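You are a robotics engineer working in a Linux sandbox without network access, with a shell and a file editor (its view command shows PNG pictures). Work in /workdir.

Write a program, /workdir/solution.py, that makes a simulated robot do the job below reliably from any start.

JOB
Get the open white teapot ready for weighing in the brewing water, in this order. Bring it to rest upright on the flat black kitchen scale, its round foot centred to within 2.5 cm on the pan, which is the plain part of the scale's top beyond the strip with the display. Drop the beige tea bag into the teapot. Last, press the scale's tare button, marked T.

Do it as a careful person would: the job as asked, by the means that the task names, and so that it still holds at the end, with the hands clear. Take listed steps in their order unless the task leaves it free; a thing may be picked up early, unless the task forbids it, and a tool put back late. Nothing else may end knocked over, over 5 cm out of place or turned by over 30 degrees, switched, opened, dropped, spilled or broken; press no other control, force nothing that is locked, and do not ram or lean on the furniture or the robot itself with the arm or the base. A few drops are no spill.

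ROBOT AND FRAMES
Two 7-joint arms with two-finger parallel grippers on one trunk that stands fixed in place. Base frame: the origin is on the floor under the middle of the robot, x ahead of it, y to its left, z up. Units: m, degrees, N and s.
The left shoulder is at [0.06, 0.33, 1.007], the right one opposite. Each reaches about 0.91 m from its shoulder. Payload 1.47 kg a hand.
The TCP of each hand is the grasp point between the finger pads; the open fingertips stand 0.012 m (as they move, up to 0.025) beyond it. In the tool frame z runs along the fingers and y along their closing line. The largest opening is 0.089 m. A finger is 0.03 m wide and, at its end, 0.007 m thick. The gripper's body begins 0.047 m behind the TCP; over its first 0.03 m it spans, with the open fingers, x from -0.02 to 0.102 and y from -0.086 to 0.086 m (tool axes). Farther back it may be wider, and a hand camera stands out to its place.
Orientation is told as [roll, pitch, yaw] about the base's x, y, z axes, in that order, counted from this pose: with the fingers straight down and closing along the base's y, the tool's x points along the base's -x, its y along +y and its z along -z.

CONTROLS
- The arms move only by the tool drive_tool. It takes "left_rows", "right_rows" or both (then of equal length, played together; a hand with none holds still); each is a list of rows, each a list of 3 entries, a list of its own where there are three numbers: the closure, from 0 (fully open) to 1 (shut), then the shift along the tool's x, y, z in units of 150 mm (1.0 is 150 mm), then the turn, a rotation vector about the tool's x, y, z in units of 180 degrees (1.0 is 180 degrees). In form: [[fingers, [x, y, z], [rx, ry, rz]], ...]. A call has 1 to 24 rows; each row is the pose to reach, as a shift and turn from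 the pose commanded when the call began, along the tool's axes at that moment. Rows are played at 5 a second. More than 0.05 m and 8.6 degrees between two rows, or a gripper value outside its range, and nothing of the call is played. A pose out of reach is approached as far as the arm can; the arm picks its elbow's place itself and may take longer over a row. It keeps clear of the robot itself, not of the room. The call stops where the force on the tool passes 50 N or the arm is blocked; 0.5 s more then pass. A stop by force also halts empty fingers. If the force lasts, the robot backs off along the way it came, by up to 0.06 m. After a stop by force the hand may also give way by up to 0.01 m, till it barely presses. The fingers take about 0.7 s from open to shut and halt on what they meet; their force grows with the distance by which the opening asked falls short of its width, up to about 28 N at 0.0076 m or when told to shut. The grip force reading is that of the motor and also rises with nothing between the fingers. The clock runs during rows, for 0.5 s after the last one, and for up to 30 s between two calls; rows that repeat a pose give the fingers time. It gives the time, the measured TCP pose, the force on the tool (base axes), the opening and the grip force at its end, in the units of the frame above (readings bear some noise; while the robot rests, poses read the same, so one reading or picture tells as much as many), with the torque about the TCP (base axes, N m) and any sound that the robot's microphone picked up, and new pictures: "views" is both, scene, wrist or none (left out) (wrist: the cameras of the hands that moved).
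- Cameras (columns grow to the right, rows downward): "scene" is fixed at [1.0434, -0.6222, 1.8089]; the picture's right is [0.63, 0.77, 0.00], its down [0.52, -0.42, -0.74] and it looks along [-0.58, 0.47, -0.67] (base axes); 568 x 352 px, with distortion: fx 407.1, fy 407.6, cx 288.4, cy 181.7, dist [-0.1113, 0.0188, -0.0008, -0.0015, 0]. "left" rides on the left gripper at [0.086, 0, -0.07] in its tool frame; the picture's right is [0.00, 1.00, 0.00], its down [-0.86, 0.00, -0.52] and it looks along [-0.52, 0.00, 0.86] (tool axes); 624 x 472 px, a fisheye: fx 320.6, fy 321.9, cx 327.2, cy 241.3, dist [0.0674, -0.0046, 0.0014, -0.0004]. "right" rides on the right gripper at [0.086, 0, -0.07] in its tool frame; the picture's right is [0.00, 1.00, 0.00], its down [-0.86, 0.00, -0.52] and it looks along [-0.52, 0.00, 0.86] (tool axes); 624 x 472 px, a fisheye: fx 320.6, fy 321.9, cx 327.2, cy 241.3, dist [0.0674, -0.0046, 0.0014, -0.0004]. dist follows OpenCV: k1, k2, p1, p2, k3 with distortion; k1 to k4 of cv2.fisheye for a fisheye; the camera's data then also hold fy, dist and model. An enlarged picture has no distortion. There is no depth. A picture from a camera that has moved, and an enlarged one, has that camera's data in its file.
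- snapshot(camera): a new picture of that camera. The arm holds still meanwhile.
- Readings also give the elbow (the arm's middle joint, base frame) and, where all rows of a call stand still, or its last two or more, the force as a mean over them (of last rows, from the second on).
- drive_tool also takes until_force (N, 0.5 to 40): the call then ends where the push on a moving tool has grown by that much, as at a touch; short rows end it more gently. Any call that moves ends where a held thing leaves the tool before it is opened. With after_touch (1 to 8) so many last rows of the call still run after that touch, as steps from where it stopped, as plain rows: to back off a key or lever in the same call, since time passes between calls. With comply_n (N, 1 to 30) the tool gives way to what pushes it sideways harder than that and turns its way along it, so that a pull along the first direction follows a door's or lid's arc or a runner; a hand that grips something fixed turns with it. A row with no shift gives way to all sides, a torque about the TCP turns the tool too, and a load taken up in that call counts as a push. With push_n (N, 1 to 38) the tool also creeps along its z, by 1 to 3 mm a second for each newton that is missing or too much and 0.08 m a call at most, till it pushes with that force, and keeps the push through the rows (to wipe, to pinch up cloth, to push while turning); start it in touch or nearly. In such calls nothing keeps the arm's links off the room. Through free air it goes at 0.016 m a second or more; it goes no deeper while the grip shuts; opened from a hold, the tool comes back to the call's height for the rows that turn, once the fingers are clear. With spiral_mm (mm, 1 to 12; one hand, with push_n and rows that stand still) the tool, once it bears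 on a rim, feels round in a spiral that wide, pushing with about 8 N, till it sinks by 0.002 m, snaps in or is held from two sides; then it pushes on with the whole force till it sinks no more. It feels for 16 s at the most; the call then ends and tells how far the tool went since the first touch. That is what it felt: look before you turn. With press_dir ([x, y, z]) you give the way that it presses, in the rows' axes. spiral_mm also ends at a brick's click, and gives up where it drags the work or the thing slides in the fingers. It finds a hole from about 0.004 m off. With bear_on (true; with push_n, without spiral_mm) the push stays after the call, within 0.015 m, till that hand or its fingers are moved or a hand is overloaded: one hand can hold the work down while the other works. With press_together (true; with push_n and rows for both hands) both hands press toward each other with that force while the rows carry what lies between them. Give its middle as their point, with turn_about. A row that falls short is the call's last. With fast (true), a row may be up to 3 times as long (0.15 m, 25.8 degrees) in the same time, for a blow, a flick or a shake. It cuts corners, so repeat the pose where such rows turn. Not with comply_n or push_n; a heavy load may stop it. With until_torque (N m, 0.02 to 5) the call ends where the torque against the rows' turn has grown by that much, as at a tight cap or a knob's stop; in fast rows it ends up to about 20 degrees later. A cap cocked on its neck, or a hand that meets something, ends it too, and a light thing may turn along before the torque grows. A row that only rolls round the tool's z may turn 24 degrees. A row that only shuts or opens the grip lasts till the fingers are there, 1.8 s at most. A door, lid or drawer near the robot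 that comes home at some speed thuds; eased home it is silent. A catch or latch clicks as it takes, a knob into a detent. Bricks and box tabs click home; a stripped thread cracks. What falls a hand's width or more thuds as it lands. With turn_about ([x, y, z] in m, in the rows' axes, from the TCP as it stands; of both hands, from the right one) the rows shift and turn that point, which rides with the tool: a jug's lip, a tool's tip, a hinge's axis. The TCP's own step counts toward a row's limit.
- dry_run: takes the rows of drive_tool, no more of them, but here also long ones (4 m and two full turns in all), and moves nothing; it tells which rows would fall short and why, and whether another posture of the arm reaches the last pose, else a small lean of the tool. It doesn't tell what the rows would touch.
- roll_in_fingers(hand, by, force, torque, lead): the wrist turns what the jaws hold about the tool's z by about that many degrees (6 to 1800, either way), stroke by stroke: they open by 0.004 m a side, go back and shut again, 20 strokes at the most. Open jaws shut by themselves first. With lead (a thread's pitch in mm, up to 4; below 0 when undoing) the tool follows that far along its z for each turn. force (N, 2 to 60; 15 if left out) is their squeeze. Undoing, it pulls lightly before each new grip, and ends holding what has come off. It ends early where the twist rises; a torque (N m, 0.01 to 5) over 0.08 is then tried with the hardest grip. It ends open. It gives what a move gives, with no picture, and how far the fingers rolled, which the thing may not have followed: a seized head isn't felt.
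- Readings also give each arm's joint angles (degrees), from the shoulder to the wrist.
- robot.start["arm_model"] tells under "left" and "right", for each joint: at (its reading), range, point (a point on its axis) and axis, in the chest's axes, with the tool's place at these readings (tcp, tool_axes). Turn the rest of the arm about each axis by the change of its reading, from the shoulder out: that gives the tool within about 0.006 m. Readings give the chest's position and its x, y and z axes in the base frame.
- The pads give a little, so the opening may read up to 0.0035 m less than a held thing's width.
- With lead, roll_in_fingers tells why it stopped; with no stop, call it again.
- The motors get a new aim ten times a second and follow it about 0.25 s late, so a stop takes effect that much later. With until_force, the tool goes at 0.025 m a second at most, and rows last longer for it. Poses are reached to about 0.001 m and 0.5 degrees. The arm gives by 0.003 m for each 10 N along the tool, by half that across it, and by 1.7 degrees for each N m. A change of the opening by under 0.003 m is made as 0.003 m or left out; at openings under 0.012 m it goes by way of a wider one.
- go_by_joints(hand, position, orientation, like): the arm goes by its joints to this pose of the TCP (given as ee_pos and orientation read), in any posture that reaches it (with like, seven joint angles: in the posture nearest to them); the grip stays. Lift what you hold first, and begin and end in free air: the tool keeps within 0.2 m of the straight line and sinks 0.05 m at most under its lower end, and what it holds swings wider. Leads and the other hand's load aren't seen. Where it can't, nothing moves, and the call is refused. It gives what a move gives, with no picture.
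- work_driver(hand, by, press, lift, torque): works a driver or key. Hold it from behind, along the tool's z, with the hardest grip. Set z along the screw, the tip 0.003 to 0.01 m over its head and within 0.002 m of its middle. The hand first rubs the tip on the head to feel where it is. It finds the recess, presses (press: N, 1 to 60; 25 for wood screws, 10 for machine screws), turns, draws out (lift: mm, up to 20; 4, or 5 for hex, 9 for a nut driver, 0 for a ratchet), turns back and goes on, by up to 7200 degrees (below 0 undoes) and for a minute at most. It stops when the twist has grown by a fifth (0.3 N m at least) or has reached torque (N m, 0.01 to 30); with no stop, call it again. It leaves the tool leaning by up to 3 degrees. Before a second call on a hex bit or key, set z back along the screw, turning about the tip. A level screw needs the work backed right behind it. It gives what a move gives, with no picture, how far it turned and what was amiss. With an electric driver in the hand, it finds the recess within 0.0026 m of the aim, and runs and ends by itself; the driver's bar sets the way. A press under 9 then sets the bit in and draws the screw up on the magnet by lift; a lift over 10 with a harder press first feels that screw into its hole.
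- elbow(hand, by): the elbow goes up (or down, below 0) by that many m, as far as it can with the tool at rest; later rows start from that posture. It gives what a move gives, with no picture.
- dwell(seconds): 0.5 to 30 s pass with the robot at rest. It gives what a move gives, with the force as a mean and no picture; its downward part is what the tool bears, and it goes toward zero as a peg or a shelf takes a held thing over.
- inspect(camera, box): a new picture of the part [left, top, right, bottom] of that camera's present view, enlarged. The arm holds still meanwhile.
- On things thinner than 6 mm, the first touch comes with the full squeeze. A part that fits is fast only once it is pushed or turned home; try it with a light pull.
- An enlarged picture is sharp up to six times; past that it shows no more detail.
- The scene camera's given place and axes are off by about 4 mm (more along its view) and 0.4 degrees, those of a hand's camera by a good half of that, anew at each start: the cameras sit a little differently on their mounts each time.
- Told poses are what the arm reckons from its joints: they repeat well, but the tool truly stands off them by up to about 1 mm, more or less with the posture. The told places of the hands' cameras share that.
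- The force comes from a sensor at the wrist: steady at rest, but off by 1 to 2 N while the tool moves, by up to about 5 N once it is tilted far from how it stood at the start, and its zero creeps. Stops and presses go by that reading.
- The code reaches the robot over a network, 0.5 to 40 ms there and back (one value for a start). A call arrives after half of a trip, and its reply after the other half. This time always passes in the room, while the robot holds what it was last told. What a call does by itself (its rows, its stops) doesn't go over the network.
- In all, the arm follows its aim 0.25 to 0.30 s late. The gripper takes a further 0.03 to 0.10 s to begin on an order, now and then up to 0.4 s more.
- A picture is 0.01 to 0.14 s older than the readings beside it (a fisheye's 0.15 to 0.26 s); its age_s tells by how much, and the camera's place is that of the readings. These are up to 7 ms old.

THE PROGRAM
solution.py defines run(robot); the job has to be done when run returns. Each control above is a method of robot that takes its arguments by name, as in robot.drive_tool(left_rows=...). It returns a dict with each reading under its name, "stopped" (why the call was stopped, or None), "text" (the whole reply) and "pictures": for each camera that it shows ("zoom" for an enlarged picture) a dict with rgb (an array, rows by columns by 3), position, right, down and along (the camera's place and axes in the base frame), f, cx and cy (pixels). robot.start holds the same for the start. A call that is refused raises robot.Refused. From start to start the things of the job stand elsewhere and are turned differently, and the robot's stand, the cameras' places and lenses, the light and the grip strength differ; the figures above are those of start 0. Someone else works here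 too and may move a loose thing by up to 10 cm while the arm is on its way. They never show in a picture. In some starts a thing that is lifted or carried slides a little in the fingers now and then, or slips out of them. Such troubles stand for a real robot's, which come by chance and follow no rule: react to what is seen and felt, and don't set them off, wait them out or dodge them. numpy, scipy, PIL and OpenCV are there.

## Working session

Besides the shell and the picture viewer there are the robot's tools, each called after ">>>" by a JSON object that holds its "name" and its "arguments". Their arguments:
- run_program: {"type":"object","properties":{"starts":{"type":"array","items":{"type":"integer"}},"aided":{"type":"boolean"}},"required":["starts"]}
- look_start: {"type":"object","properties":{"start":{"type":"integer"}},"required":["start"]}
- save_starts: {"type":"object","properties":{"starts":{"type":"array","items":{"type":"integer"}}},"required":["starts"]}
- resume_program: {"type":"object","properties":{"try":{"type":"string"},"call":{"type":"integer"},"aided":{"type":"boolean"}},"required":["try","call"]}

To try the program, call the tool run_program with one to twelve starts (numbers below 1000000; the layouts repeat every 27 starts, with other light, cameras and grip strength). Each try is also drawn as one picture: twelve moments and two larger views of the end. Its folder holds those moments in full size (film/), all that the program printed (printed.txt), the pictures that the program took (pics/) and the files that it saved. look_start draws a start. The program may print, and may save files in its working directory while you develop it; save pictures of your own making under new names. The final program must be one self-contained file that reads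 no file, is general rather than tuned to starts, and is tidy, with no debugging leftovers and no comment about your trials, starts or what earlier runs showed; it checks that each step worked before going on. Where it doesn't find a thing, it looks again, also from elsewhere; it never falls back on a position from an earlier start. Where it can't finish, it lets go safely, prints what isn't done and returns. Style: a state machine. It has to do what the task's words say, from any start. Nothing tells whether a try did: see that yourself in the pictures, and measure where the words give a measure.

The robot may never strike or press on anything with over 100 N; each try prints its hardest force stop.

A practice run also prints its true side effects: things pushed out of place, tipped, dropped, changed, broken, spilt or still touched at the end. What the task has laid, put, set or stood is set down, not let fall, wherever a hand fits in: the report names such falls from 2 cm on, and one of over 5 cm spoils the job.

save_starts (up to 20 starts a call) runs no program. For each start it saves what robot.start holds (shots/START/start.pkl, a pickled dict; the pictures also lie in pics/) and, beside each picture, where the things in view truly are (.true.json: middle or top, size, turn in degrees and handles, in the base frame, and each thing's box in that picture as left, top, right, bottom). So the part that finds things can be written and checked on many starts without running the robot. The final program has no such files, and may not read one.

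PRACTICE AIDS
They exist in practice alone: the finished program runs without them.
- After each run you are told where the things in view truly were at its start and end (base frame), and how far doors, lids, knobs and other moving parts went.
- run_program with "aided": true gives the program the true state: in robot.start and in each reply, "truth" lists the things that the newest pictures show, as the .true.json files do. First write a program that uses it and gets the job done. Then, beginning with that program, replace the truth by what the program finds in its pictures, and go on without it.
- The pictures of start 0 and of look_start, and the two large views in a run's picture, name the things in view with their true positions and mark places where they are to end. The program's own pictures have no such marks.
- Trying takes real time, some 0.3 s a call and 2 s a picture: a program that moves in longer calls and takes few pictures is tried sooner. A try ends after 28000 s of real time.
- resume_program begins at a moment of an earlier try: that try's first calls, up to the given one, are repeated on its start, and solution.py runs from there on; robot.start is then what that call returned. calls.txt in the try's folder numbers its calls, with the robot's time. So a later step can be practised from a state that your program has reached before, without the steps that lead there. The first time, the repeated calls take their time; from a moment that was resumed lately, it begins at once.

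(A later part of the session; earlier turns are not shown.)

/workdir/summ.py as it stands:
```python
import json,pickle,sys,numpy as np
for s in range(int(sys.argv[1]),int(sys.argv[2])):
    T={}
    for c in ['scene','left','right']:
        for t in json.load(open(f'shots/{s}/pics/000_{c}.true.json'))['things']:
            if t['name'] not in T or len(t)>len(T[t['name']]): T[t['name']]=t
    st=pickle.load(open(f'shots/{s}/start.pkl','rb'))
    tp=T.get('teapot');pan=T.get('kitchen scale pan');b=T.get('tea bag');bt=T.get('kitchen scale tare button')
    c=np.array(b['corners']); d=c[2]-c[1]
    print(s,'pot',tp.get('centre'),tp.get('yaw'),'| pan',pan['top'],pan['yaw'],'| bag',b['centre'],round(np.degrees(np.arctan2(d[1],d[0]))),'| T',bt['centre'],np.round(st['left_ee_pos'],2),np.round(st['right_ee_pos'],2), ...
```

View /workdir/pics/m_scene1.png

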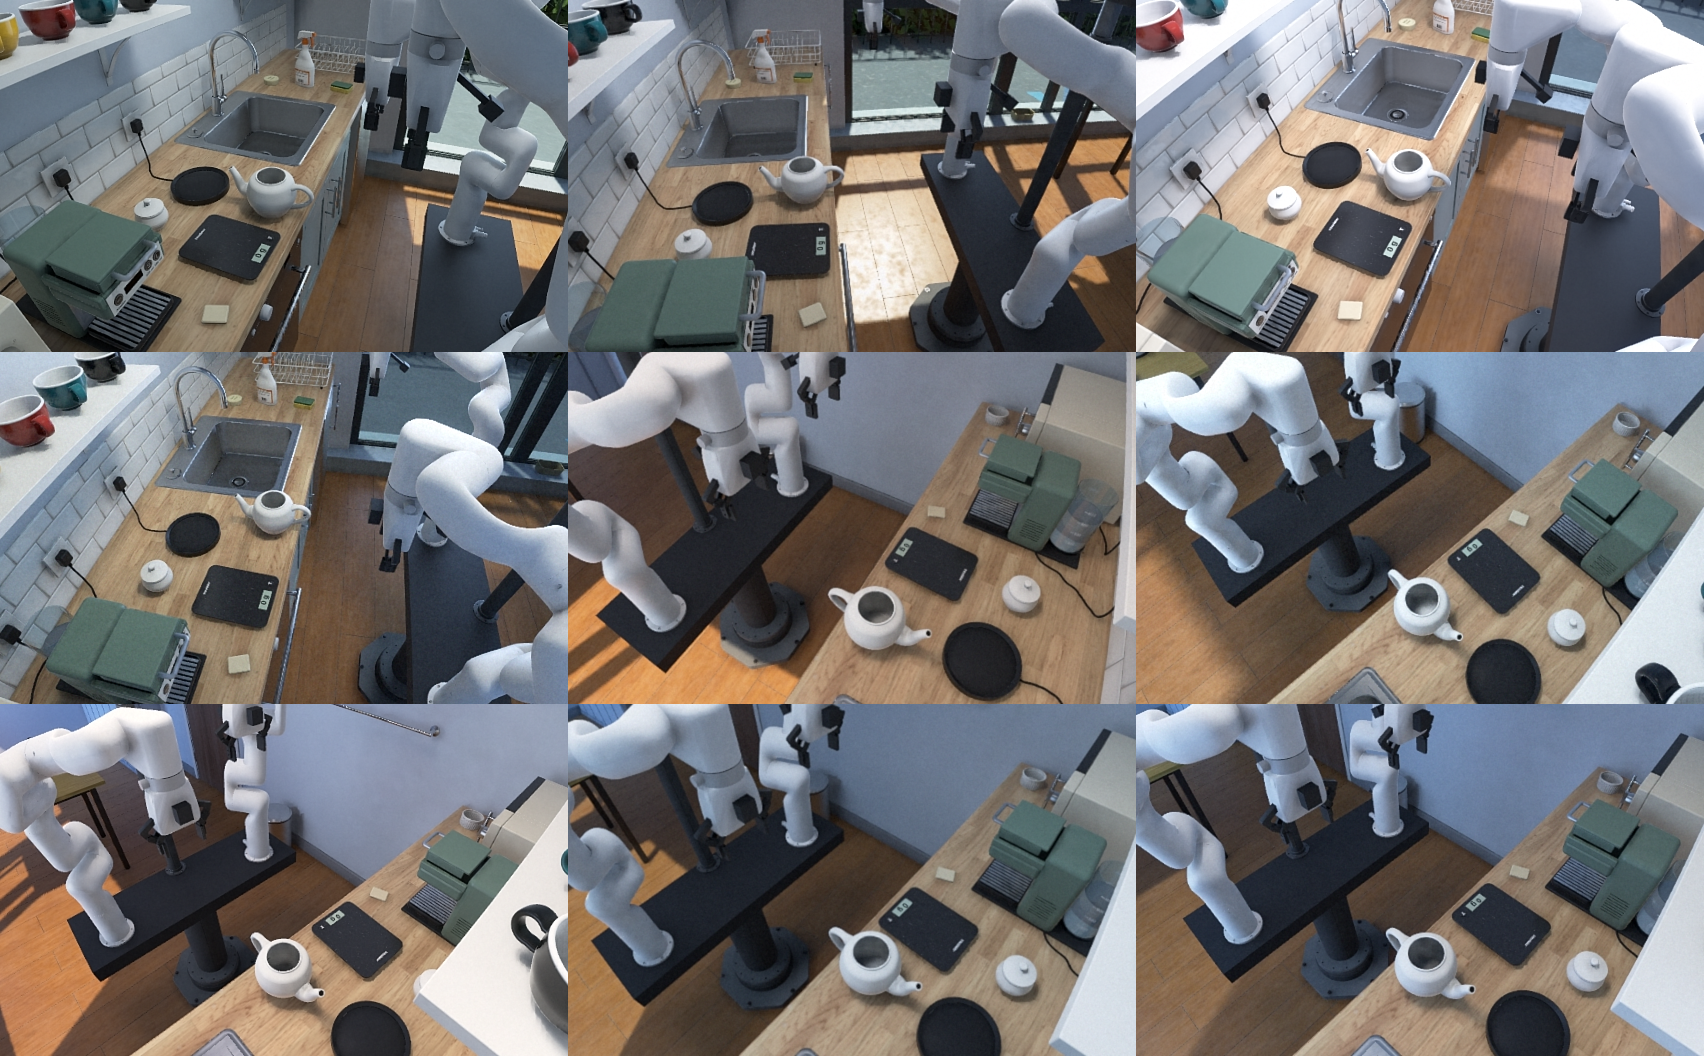

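View /workdir/pics/m_scene2.png

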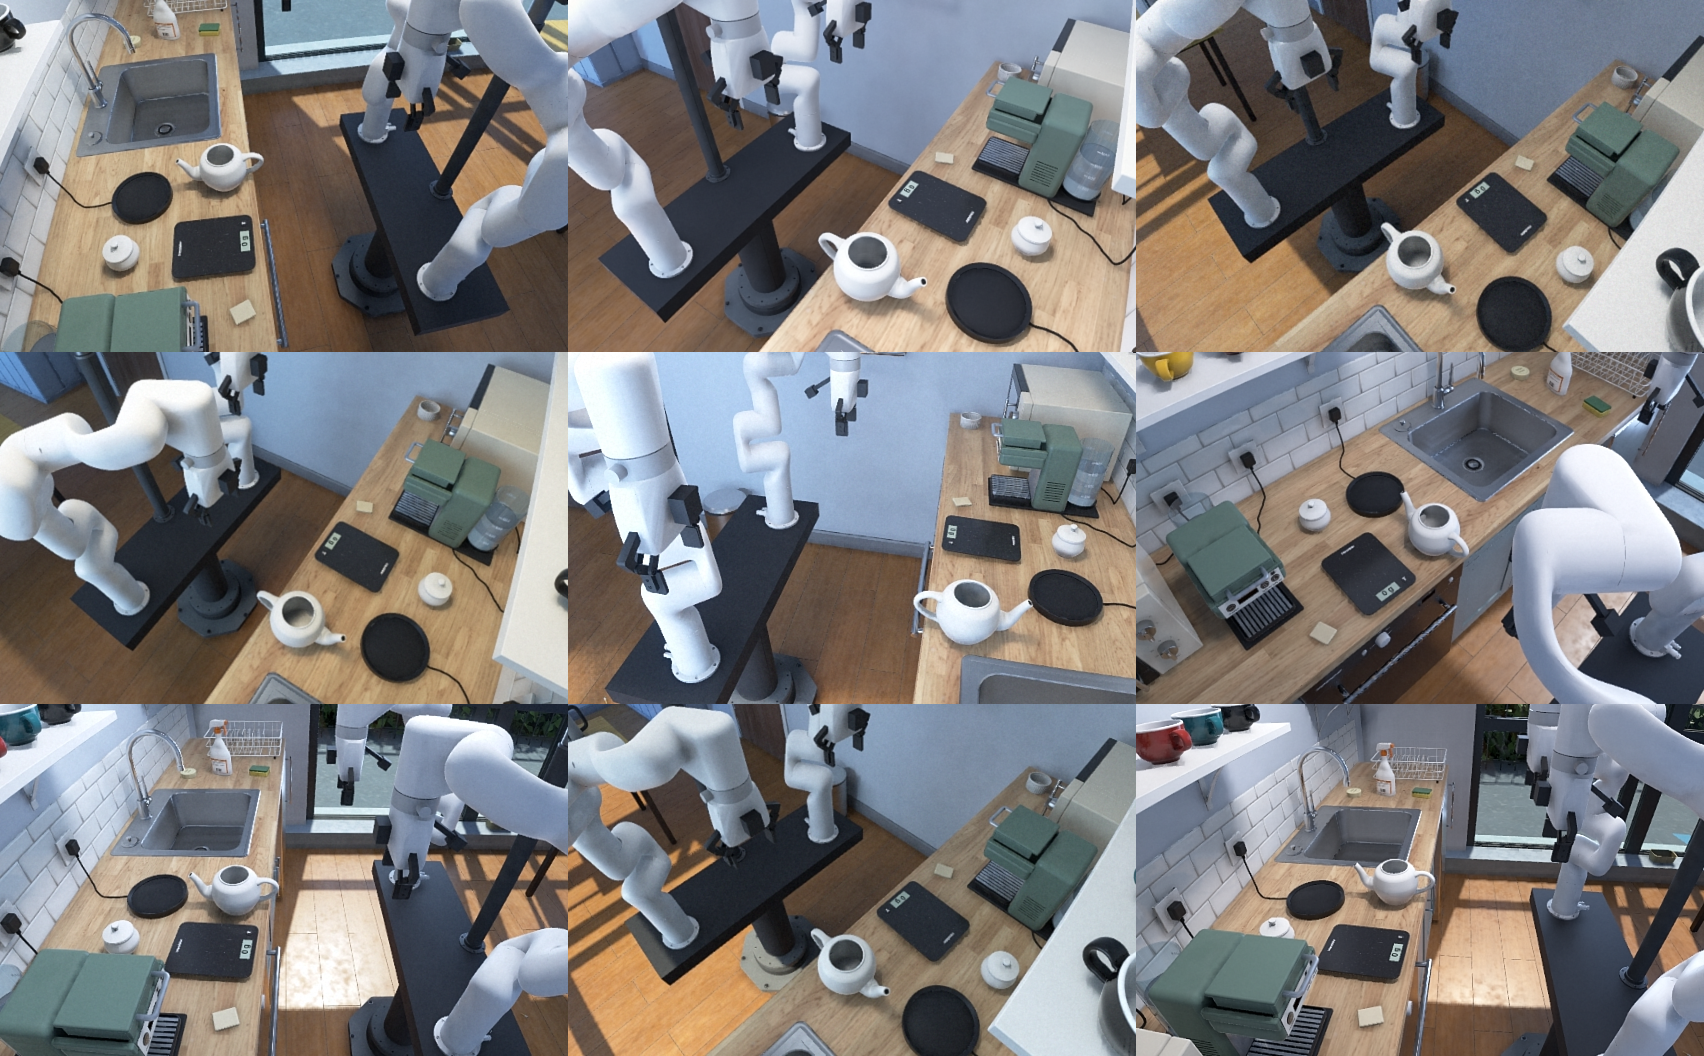

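```bash
cd /workdir; sed -i "s/bt=T.get('kitchen scale tare button')/bt=T.get('kitchen scale tare button',{'centre':None})/" summ.py; python3 summ.py 15 40
```

```text
15 pot [0.67, -0.058, 0.969] -180.0 | pan [0.728, 0.179, 0.928] -92.0 | bag [0.65, 0.37, 0.915] 20 | T None [0.28 0.16 1.32] [ 0.38 -0.11  1.22] 
16 pot [0.676, -0.017, 0.969] -180.0 | pan [0.728, 0.179, 0.928] -92.0 | bag [0.65, 0.37, 0.915] 20 | T [0.622, 0.128, 0.929] [0.34 0.2  1.27] [ 0.39 -0.07  1.22] 
17 pot [0.667, -0.113, 0.969] -180.0 | pan [0.728, 0.13, 0.928] -92.0 | bag [0.65, 0.32, 0.915] 21 | T [0.622, 0.078, 0.929] [0.36 0.16 1.25] [ 0.37 -0.14  1.22] 
18 pot [0.668, -0.05, 0.969] -180.0 | pan [0.728, 0.18, 0.928] -92.0 | bag [0.65, 0.37, 0.915] 21 | T [0.622, 0.128, 0.929] [0.27 0.16 1.33] [ 0.4  -0.55  1.22] 
19 pot [0.625, -0.16, 0.969] -180.0 | pan [0.678, 0.129, 0.928] -92.0 | bag [0.6, 0.32, 0.915] 20 | T [0.572, 0.078, 0.929] [0.35 0.18 1.24] [ 0.36 -0.15  1.26] 
20 pot [0.621, -0.11, 0.969] -180.0 | pan [0.678, 0.179, 0.928] -92.0 | bag [0.6, 0.37, 0.915] 20 | T [0.572, 0.128, 0.929] [0.33 0.21 1.26] [ 0.3  -0.1   1.29] 
21 pot [0.622, -0.151, 0.969] -180.0 | pan [0.678, 0.13, 0.928] -92.0 | bag [0.6, 0.32, 0.915] 21 | T [0.572, 0.078, 0.929] [0.29 0.14 1.31] [ 0.38 -0.1   1.22] 
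22 pot [0.725, -0.212, 0.969] -180.0 | pan [0.778, 0.129, 0.928] -92.0 | bag [0.7, 0.32, 0.915] 20 | T [0.672, 0.078, 0.929] [0.36 0.16 1.22] [ 0.28 -0.52  1.31] 
23 pot [0.668, -0.02, 0.969] -180.0 | pan [0.728, 0.179, 0.928] -92.0 | bag [0.65, 0.37, 0.915] 20 | T [0.622, 0.128, 0.929] [0.27 0.17 1.3 ] [ 0.4  -0.54  1.25] 
24 pot [0.674, 0.004, 0.969] -180.0 | pan [0.728, 0.179, 0.928] -92.0 | bag [0.65, 0.37, 0.915] 20 | T [0.622, 0.128, 0.929] [0.31 0.24 1.22] [ 0.37 -0.11  1.22] 
25 pot [0.624, -0.077, 0.969] -180.0 | pan [0.678, 0.179, 0.928] -92.0 | bag [0.6, 0.37, 0.915] 20 | T [0.572, 0.128, 0.929] [0.33 0.22 1.27] [ 0.38 -0.11  1.22] 
26 pot [0.674, -0.123, 0.969] -180.0 | pan [0.728, 0.13, 0.928] -92.0 | bag [0.65, 0.32, 0.915] 21 | T [0.622, 0.078, 0.929] [0.29 0.13 1.27] [ 0.31 -0.09  1.3 ] 
27 pot [0.719, -0.074, 0.969] -180.0 | pan [0.778, 0.129, 0.928] -92.0 | bag [0.7, 0.32, 0.915] 20 | T [0.672, 0.078, 0.929] [0.36 0.16 1.25] [ 0.3  -0.51  1.27] 
28 pot [0.622, -0.117, 0.969] -180.0 | pan [0.678, 0.129, 0.928] -92.0 | bag [0.6, 0.32, 0.915] 20 | T [0.572, 0.078, 0.929] [0.34 0.2  1.27] [ 0.38 -0.1   1.22] 
29 pot [0.667, -0.07, 0.969] -180.0 | pan [0.728, 0.18, 0.928] -92.0 | bag [0.65, 0.37, 0.915] 21 | T [0.622, 0.128, 0.929] [0.29 0.15 1.28] [ 0.39 -0.55  1.22] 
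30 pot [0.72, -0.161, 0.969] -180.0 | pan [0.778, 0.13, 0.928] -92.0 | bag [0.7, 0.32, 0.915] 21 | T [0.672, 0.078, 0.929] [0.37 0.14 1.25] [ 0.29 -0.52  1.26] 
31 pot [0.668, -0.191, 0.969] -180.0 | pan [0.728, 0.129, 0.928] -92.0 | bag [0.65, 0.32, 0.915] 20 | T [0.622, 0.078, 0.929] [0.34 0.2  1.27] [ 0.3  -0.12  1.29] 
32 pot [0.674, -0.016, 0.969] -180.0 | pan [0.728, 0.18, 0.928] -92.0 | bag [0.65, 0.37, 0.915] 21 | T [0.622, 0.128, 0.929] [0.25 0.2  1.3 ] [ 0.4  -0.54  1.22] 
33 pot [0.62, -0.045, 0.969] -180.0 | pan [0.678, 0.179, 0.928] -92.0 | bag [0.6, 0.37, 0.915] 20 | T [0.572, 0.128, 0.929] [0.34 0.19 1.22] [ 0.39 -0.06  1.22] 
34 pot [0.669, -0.175, 0.969] -180.0 | pan [0.728, 0.179, 0.928] -92.0 | bag [0.65, 0.37, 0.915] 20 | T [0.622, 0.128, 0.929] [0.36 0.17 1.22] [ 0.31 -0.09  1.28] 
35 pot [0.673, -0.05, 0.969] -180.0 | pan [0.728, 0.129, 0.928] -92.0 | bag [0.65, 0.32, 0.915] 20 | T [0.622, 0.078, 0.929] [0.29 0.13 1.27] [ 0.38 -0.11  1.22] 
36 pot [0.625, -0.055, 0.969] -180.0 | pan [0.678, 0.13, 0.928] -92.0 | bag [0.6, 0.32, 0.915] 21 | T [0.572, 0.078, 0.929] [0.34 0.19 1.22] [ 0.31 -0.08  1.26] 
37 pot [0.671, -0.044, 0.969] -180.0 | pan [0.728, 0.18, 0.928] -92.0 | bag [0.65, 0.37, 0.915] 21 | T [0.622, 0.128, 0.929] [0.28 0.15 1.31] [ 0.38 -0.09  1.22] 
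38 pot [0.668, -0.023, 0.969] -180.0 | pan [0.728, 0.18, 0.928] -92.0 | bag [0.65, 0.37, 0.915] 21 | T [0.622, 0.128, 0.929] [0.31 0.24 1.27] [ 0.39 -0.05  1.28] 
39 pot [0.668, -0.119, 0.969] -180.0 | pan [0.728, 0.179, 0.928] -92.0 | bag [0.65, 0.37, 0.915] 20 | T [0.622, 0.128, 0.929] [0.35 0.17 1.22] [ 0.39 -0.56  1.22] 
```

View /workdir/pics/m_left0.png

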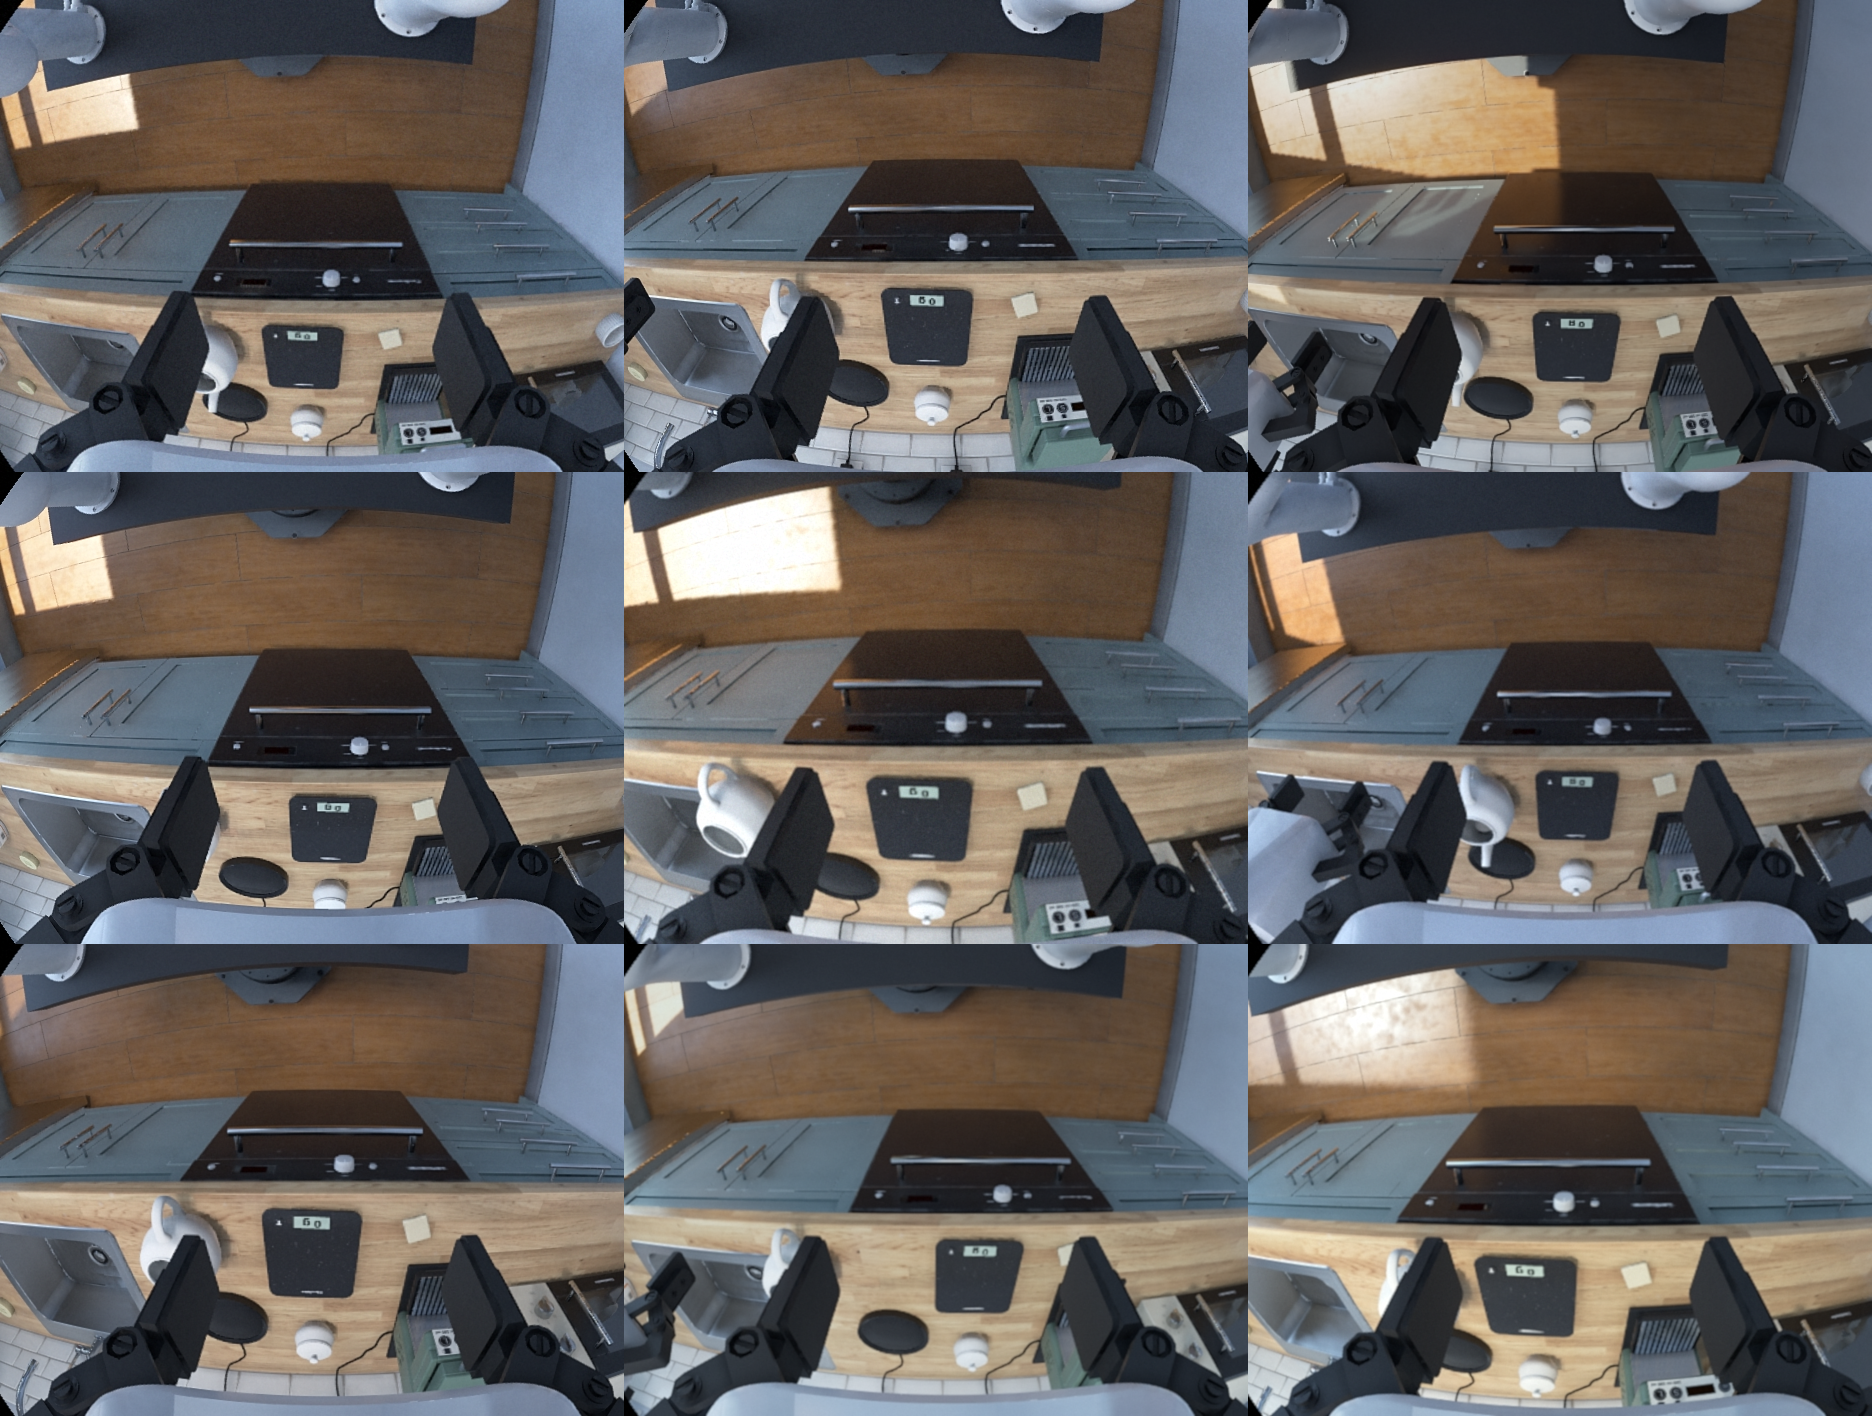

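```bash
cd /workdir; mkdir -p dev; cat > dev/lib0.py <<'E'
import numpy as np, cv2
from scipy.spatial.transform import Rotation as Rot
R0=np.diag([-1.,1.,-1.])
def ori(r,p,y): return Rot.from_euler('xyz',[r,p,y],degrees=True).as_matrix()@R0
class Arm:
    def __init__(s,robot,name,st):
        s.r=robot;s.n=name;s.last=st;s.grip=0.;s.sync(st)
    def sync(s,st):
        s.p=np.array(st[s.n+'_ee_pos'],float);s.R=ori(*st[s.n+'_orientation'])
    def rows(s,p,R,grip,step,ang,hold=0):
        d=s.R.T@(np.array(p)-s.p); rv=Rot.from_matrix(s.R.T@R).as_rotvec()
        n=max(1,int(np.ceil(max(np.linalg.norm(d)/step,np.degrees(np.linalg.norm(rv))/ang))))
        return d,rv,n
    def move(s,p,R=None,grip=None,step=0.04,ang=7,hold=0,**kw):
        R=s.R if R is None else R
        if grip is not None: s.grip=grip
        while True:
            d,rv,n=s.rows(p,R,grip,step,ang)
            m=min(n,24-hold)
            rows=[[float(s.grip),(d*k/n/0.15).tolist(),(rv*k/n/np.pi).tolist()] for k in range(1,m+1)]
            if m==n: rows+=[rows[-1]]*hold
            o=s.r.drive_tool(**{s.n+'_rows':rows},**kw); s.last=o
            if o['stopped'] or 'until_force' in kw:
                s.sync(o); break
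            s.p=s.p+s.R@d*m/n; s.R=s.R@Rot.from_rotvec(rv*m/n).as_matrix()
            if m==n: break
        print(s.n,'t',o['t'],'cmd',np.round(s.p,4),'pos',o[s.n+'_ee_pos'],o[s.n+'_orientation'],'F',o[s.n+'_contact_force'],'T',o[s.n+'_ft_torque'],'w',o[s.n+'_gripper_width'],o[s.n+'_grasp_force'],'STOP' if o['stopped'] else '',o['stopped'] or '')
        return o
def truth(o):
    return {t['name']:t for t in o['truth']}
E
cat dev/lib0.py > solution.py; cat >> solution.py <<'E'
def run(robot):
    st=robot.start
    print(type(st['truth']), st['truth'])
    T=truth(st)
    L=Arm(robot,'left',st);R=Arm(robot,'right',st)
    pot=np.array(T['teapot']['centre']);pan=np.array(T['kitchen scale pan']['top']);bag=np.array(T['tea bag']['centre'])
    b=T['teapot']['box']
    o=robot.inspect(camera='scene',box=[b[0]-8,b[1]-8,b[2]+8,b[3]+8]); print(o['text']); print({k:v for k,v in o['pictures']['zoom'].items() if k!='rgb'})
    o=R.move([pot[0]-0.08,pot[1],1.2],ori(0,0,0),views='both'); print(o['text'])
    R.move([pot[0]+0.0,pot[1],1.15],ori(0,0,0),views='both')
    R.move([pot[0]+0.07,pot[1],1.15],ori(0,0,0),views='both')
    R.move([pot[0]-0.08,pot[1]-0.12,1.2],ori(0,0,45),views='wrist')
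    R.move([pot[0],pot[1]-0.2,1.1],ori(20,0,0)@np.diag([1,1,1.])@Rot.from_euler('z',-90,degrees=True).as_matrix(),views='both')
    R.move([pot[0]-0.2,pot[1]-0.2,1.25],ori(0,0,0),views='wrist')
    L.move([pan[0]-0.1,pan[1],1.15],ori(0,0,0),views='both')
    L.move([pan[0]-0.08,pan[1]-0.03,1.03],ori(0,0,0),views='both')
    L.move([pan[0]-0.08,pan[1]-0.03,1.03],ori(0,0,0),grip=1,hold=4,views='both')
    L.move([bag[0]-0.06,bag[1],1.1],ori(0,0,0),grip=0,views='both')
    L.move([bag[0]-0.05,bag[1],1.0],ori(0,-10,20),views='both')
E
```

```text
(no output)
```

>>> {"name": "run_program", "arguments": {"starts": [22], "aided": true}}

```text
start 22: the program crashed; ended at 0 s after 0 calls; force stops 0; side effects: none; picture: runs/003_start22/film.png
truly, at the start (base frame, m): teapot middle [0.725, -0.212, 0.969], turned -180.0 degrees; kitchen scale pan top [0.778, 0.129, 0.928], turned -92.0 degrees; tea bag middle [0.7, 0.32, 0.915]; kitchen scale tare button middle [0.672, 0.078, 0.929], slid to -0.0 (shut 0.0, open 0.002)
truly, at the end (base frame, m): teapot middle [0.725, -0.212, 0.969], turned -180.0 degrees; kitchen scale pan top [0.778, 0.129, 0.928], turned -92.0 degrees; tea bag middle [0.7, 0.32, 0.915]; kitchen scale tare button middle [0.672, 0.078, 0.929], slid to -0.0 (shut 0.0, open 0.002)
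truly, parts that move: kitchen scale tare button slides from 0 (shut) to 2 (open) mm: -0 at the start, -0 to -0 on the way, -0 at the end
<class 'list'> [{'name': 'teapot', 'centre': [0.725, -0.212, 0.969], 'size': [0.253, 0.14, 0.119], 'yaw': -180.0, 'tilt': 0, 'foot_top_z': [0.91, 1.029], 'handles': [[0.604, -0.212, 0.978]]}, {'name': 'kitchen scale pan', 'top': [0.778, 0.129, 0.928], 'size': [0.146, 0.14], 'yaw': -92.0}, {'name': 'tea bag', 'centre': [0.7, 0.32, 0.915], 'corners': [[0.669, 0.331, 0.917], [0.683, 0.292, 0.917], [0.731, 0.309, 0.917], [0.717, 0.348, 0.917]], 'top_z': 0.919}, {'name': 'kitchen scale tare button', 'centre': [0.672, 0.078, 0.929], 'handles': [[0.672, 0.078, 0.931]], 'moves': 'slides', 'axis': [0.0, 0.0, -1.0], 'now': -0.0, 'shut_open': [0.0, 0.002]}]
Traceback (most recent call last):
  File "solution.py", line 37, in run
    b=T['teapot']['box']
      ~~~~~~~~~~~^^^^^^^
KeyError: 'box'
```

```bash
cd /workdir; python3 - <<'E'
import json
b=[t for t in json.load(open('shots/22/pics/000_scene.true.json'))['things'] if t['name']=='teapot'][0]['box']
s=open('solution.py').read().replace("b=T['teapot']['box']",f"b={b}").replace("    print(type(st['truth']), st['truth'])\n","")
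open('solution.py','w').write(s)
E
```

```text
(no output)
```

>>> {"name": "run_program", "arguments": {"starts": [22], "aided": true}}

```text
start 22: the program ran to its end; ended at 23 s after 12 calls; force stops 0; side effects: none; picture: runs/004_start22/film.png
truly, at the start (base frame, m): teapot middle [0.725, -0.212, 0.969], turned -180.0 degrees; kitchen scale pan top [0.778, 0.129, 0.928], turned -92.0 degrees; tea bag middle [0.7, 0.32, 0.915]; kitchen scale tare button middle [0.672, 0.078, 0.929], slid to -0.0 (shut 0.0, open 0.002)
truly, at the end (base frame, m): teapot middle [0.725, -0.212, 0.969], turned -180.0 degrees; kitchen scale pan top [0.778, 0.129, 0.928], turned -92.0 degrees; tea bag middle [0.7, 0.32, 0.915]; kitchen scale tare button middle [0.672, 0.078, 0.929], slid to -0.0 (shut 0.0, open 0.002); large cup button middle [0.788, 0.344, 1.09], slid to -0.0 (shut 0.0, open 0.002); small cup button middle [0.788, 0.37, 1.09], slid to -0.0 (shut 0.0, open 0.002); power button middle [0.788, 0.452, 1.09], slid to -0.0 (shut 0.0, open 0.002); dishwasher power button middle [0.65, 0.254, 0.771], slid to -0.0 (shut 0.0, open 0.002); dishwasher program dial middle [0.641, 0.194, 0.777], turned to 0.0 degrees (shut 0.0, open 240.0); kitchen scale middle [0.76, 0.13, 0.919], turned -92.0 degrees; drip tray middle [0.854, 0.4, 0.936], turned -90.0 degrees; coffee machine lid middle [0.842, 0.4, 1.145], turned to -0.0 degrees (shut 0.0, open 100.0); pod coffee machine middle [0.962, 0.4, 1.029], turned -90.0 degrees; microwave timer dial middle [0.85, 0.612, 1.007], turned to 0.0 degrees (shut 0.0, open 300.0); microwave power dial middle [0.85, 0.612, 1.104], turned to 180.0 degrees (shut 0.0, open 180.0)
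truly, parts that move: kitchen scale tare button slides from 0 (shut) to 2 (open) mm: -0 at the start, -0 to -0 on the way, -0 at the end; large cup button slides from 0 (shut) to 2 (open) mm: -0 at the start, -0 to -0 on the way, -0 at the end; small cup button slides from 0 (shut) to 2 (open) mm: -0 at the start, -0 to -0 on the way, -0 at the end; coffee machine lid turns from 0 (shut) to 100 (open) degrees: -0 at the start, -0 to -0 on the way, -0 at the end; power button slides from 0 (shut) to 2 (open) mm: -0 at the start, -0 to -0 on the way, -0 at the end; dishwasher program dial turns from 0 (shut) to 240 (open) degrees: 0 at the start, 0 to 0 on the way, 0 at the end; dishwasher power button slides from 0 (shut) to 2 (open) mm: -0 at the start, -0 to -0 on the way, -0 at the end; dishwasher start button slides from 0 (shut) to 2 (open) mm: -0 at the start, -0 to -0 on the way, -0 at the end
95.1, 'cy': -147.6, 'age_s': 0.072}
right t 4.3 cmd [ 0.645 -0.212  1.2  ] pos [0.5949, -0.2538, 1.2124] [0.0, -0.2, 0.0] F [-0.1, 0.1, 0.2] T [-0.02, -0.03, 0.0] w 0.0888 0.0  
t: 4.3
left_ee_pos: [0.3578, 0.1596, 1.2196]
left_orientation: [0.0, 0.0, 0.1]
left_contact_force: [0.1, 0.1, 0.1]
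left_ft_torque: [0.0, 0.01, 0.01]
left_gripper_width: 0.0888
left_grasp_force: 0.1
left_joint angles: [61.1, -20.5, -21.9, 93.0, -7.8, 106.0, -141.7]
left_elbow: [0.05, 0.389, 1.299]
right_ee_pos: [0.5949, -0.2538, 1.2124]
right_orientation: [0.0, -0.2, 0.0]
right_contact_force: [-0.1, 0.1, 0.2]
right_ft_torque: [-0.02, -0.03, 0.0]
right_gripper_width: 0.0888
right_grasp_force: 0.0
right_joint angles: [-156.5, -43.7, 98.1, 21.8, 62.4, 129.2, 175.1]
right_elbow: [0.2711, -0.295, 1.2139]
right hand out of reach, approached as far as the arm can: row 12 (row 12: joint 7 at its end (1 is at the shoulder); short by 0.029 m and 0.0 degrees)
right joints allow a turn about the tool's z of: [0.0, -350.0]
chest position: [-0.0001, 0.0001, 1.0071]
chest axes: [[1.0, 0.0, 0.0], [0.0, 1.0, 0.0], [0.0, 0.0, 1.0]]
right t 5.3 cmd [ 0.725 -0.212  1.15 ] pos [0.6025, -0.2544, 1.2065] [0.0, -0.5, 0.0] F [-0.1, -0.1, 0.2] T [0.01, -0.01, 0.01] w 0.0888 0.1  
right t 6.1 cmd [ 0.795 -0.212  1.15 ] pos [0.6047, -0.2545, 1.2053] [0.0, -0.7, 0.0] F [-0.1, -0.2, 0.1] T [0.03, -0.01, 0.01] w 0.0888 0.0  
right t 8.2 cmd [ 0.645 -0.332  1.2  ] pos [0.4537, -0.3747, 1.2537] [-0.3, -0.6, 45.1] F [-0.3, 0.1, 0.5] T [0.0, -0.04, 0.0] w 0.0888 0.1  
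right t 10.3 cmd [ 0.725 -0.412  1.1  ] pos [0.5356, -0.4544, 1.1547] [-0.8, -20.1, 90.5] F [-0.4, 0.3, 0.8] T [-0.07, -0.07, -0.03] w 0.0888 0.1  
right t 13.8 cmd [ 0.525 -0.412  1.25 ] pos [0.333, -0.4549, 1.3015] [0.1, -0.7, -0.2] F [0.2, -0.3, -0.3] T [0.04, 0.04, 0.0] w 0.0888 0.0  
left t 16.1 cmd [0.678 0.129 1.15 ] pos [0.6102, 0.1355, 1.1644] [0.0, 0.0, 0.0] F [-0.1, 0.1, 0.3] T [-0.02, 0.0, 0.01] w 0.0888 0.0  
left t 17.6 cmd [0.698 0.099 1.03 ] pos [0.6299, 0.1054, 1.0452] [0.0, 0.0, 0.1] F [0.1, 0.3, 0.7] T [-0.03, 0.02, 0.0] w 0.0888 0.0  
left t 19.8 cmd [0.698 0.099 1.03 ] pos [0.6298, 0.1053, 1.0442] [0.0, 0.0, 0.1] F [-0.1, 0.1, 0.2] T [0.0, -0.02, 0.01] w 0.0 15.4  
left t 21.6 cmd [0.64 0.32 1.1 ] pos [0.5717, 0.3254, 1.1149] [-0.1, 0.0, -0.1] F [-0.3, -0.2, 0.4] T [0.01, -0.03, 0.0] w 0.0888 0.0  
left t 23.0 cmd [0.65 0.32 1.  ] pos [0.5818, 0.3263, 1.015] [-0.1, -9.8, 19.9] F [-0.2, -0.1, 0.1] T [0.0, -0.02, 0.01] w 0.0888 0.0
```

```bash
cd /workdir; ls runs/004_start22 runs/004_start22/pics runs/004_start22/film; cat runs/004_start22/calls.txt | cut -c1-200; head -c 1500 runs/004_start22/printed.txt
cat > mont.py <<'E'
import sys
from PIL import Image, ImageDraw
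def mont(files,out,cols=3,scale=1.0):
    ims=[Image.open(f).convert('RGB') for f in files]
    ims=[im.resize((int(im.width*scale),int(im.height*scale)),Image.LANCZOS) for im in ims]
    w=max(i.width for i in ims);h=max(i.height for i in ims)
    rows=(len(ims)+cols-1)//cols
    M=Image.new('RGB',(w*cols,h*rows))
    for i,im in enumerate(ims):
        ImageDraw.Draw(im).text((3,3),'/'.join(files[i].split('/')[-3:]).replace('/pics',''),fill=(255,255,0))
        M.paste(im,((i%cols)*w,(i//cols)*h))
    M.save(out)
if __name__=='__main__':
    mont(sys.argv[4:],sys.argv[1],int(sys.argv[2]),float(sys.argv[3]))
E
```

```text
runs/004_start22:
calls.txt
film
film.png
pics
printed.txt
solution.py

runs/004_start22/film:
00_0s.png
01_4s.png
02_5s.png
03_6s.png
04_10s.png
05_16s.png
06_16s.png
07_18s.png
08_20s.png
09_22s.png
10_23s.png
11_23s.png

runs/004_start22/pics:
000_left.json
000_left.png
000_right.json
000_right.png
000_scene.json
000_scene.png
001_zoom.json
001_zoom.png
002_right.json
002_right.png
002_scene.json
002_scene.png
003_right.json
003_right.png
003_scene.json
003_scene.png
004_right.json
004_right.png
004_scene.json
004_scene.png
005_right.json
005_right.png
006_right.json
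006_right.png
006_scene.json
006_scene.png
007_right.json
007_right.png
008_left.json
008_left.png
008_scene.json
008_scene.png
009_left.json
009_left.png
009_scene.json
009_scene.png
010_left.json
010_left.png
010_scene.json
010_scene.png
011_left.json
011_left.png
011_scene.json
011_scene.png
012_left.json
012_left.png
012_scene.json
012_scene.png
1 0.0 s inspect
2 4.3 s drive_tool
3 5.3 s drive_tool
4 6.1 s drive_tool
5 8.2 s drive_tool
6 10.3 s drive_tool
7 13.8 s drive_tool
8 16.1 s drive_tool
9 17.6 s drive_tool
10 19.8 s drive_tool
11 21.6 s drive_tool
12 23.0 s drive_tool
4.00 times; it has an f, cx and cy of its own
{'position': array([ 0.6219, -0.9093,  1.699 ]), 'right': array([0.9764, 0.2158, 0.    ]), 'down': array([ 0.132 , -0.597 , -0.7913]), 'along': array([-0.1708,  0.7727, -0.6114]), 'f': 1750.1, 'cx': -195.1, 'cy': -147.6, 'age_s': 0.072}
right t 4.3 cmd [ 0.645 -0.212  1.2  ] pos [0.5949, -0.2538, 1.2124] [0.0, -0.2, 0.0] F [-0.1, 0.1, 0.2] T [-0.02, -0.03, 0.0] w 0.0888 0.0  
t: 4.3
left_ee_pos: [0.3578, 0.1596, 1.2196]
left_orientation: [0.0, 0.0, 0.1]
left_contact_force: [0.1, 0.1, 0.1]
left_ft_torque: [0.0, 0.01, 0.01]
left_gripper_width: 0.0888
left_grasp_force: 0.1
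left_joint angles: [61.1, -20.5, -21.9, 93.0, -7.8, 106.0, -141.7]
left_elbow: [0.05, 0.389, 1.299]
right_ee_pos: [0.5949, -0.2538, 1.2124]
right_orientation: [0.0, -0.2, 0.0]
right_contact_force: [-0.1, 0.1, 0.2]
right_ft_torque: [-0.02, -0.03, 0.0]
right_gripper_width: 0.0888
right_grasp_force: 0.0
right_joint angles: [-156.5, -43.7, 98.1, 21.8, 62.4, 129.2, 175.1]
right_elbow: [0.2711, -0.295, 1.2139]
right hand out of reach, approached as far as the arm can: row 12 (row 12: joint 7 at its end (1 is at the shoulder); short by 0.029 m and 0.0 degrees)
right joints allow a turn about the tool's z of: [0.0, -350.0]
chest position: [-0.0001, 0.0001, 1.0071]
chest axes: [[1.0, 0.0, 0.0], [0.0, 1.0, 0.0], [0.0, 0.0, 1.0]]
right t 5.3 cmd [ 0.725 -0.212  1.15 ] pos [0.6025, -0.2544, 1.2065] [0.0, -0.5, 0.0] F [-0.1, -0.1, 0.2] T [0.01, -0.01, 0.01] w 0.0888 0.1  
right
```

```bash
cd /workdir; P=runs/004_start22/pics; python3 mont.py pics/a.png 3 1 $P/001_zoom.png $P/002_right.png $P/006_right.png $P/009_left.png $P/010_left.png $P/012_left.png
```

```text
(no output)
```

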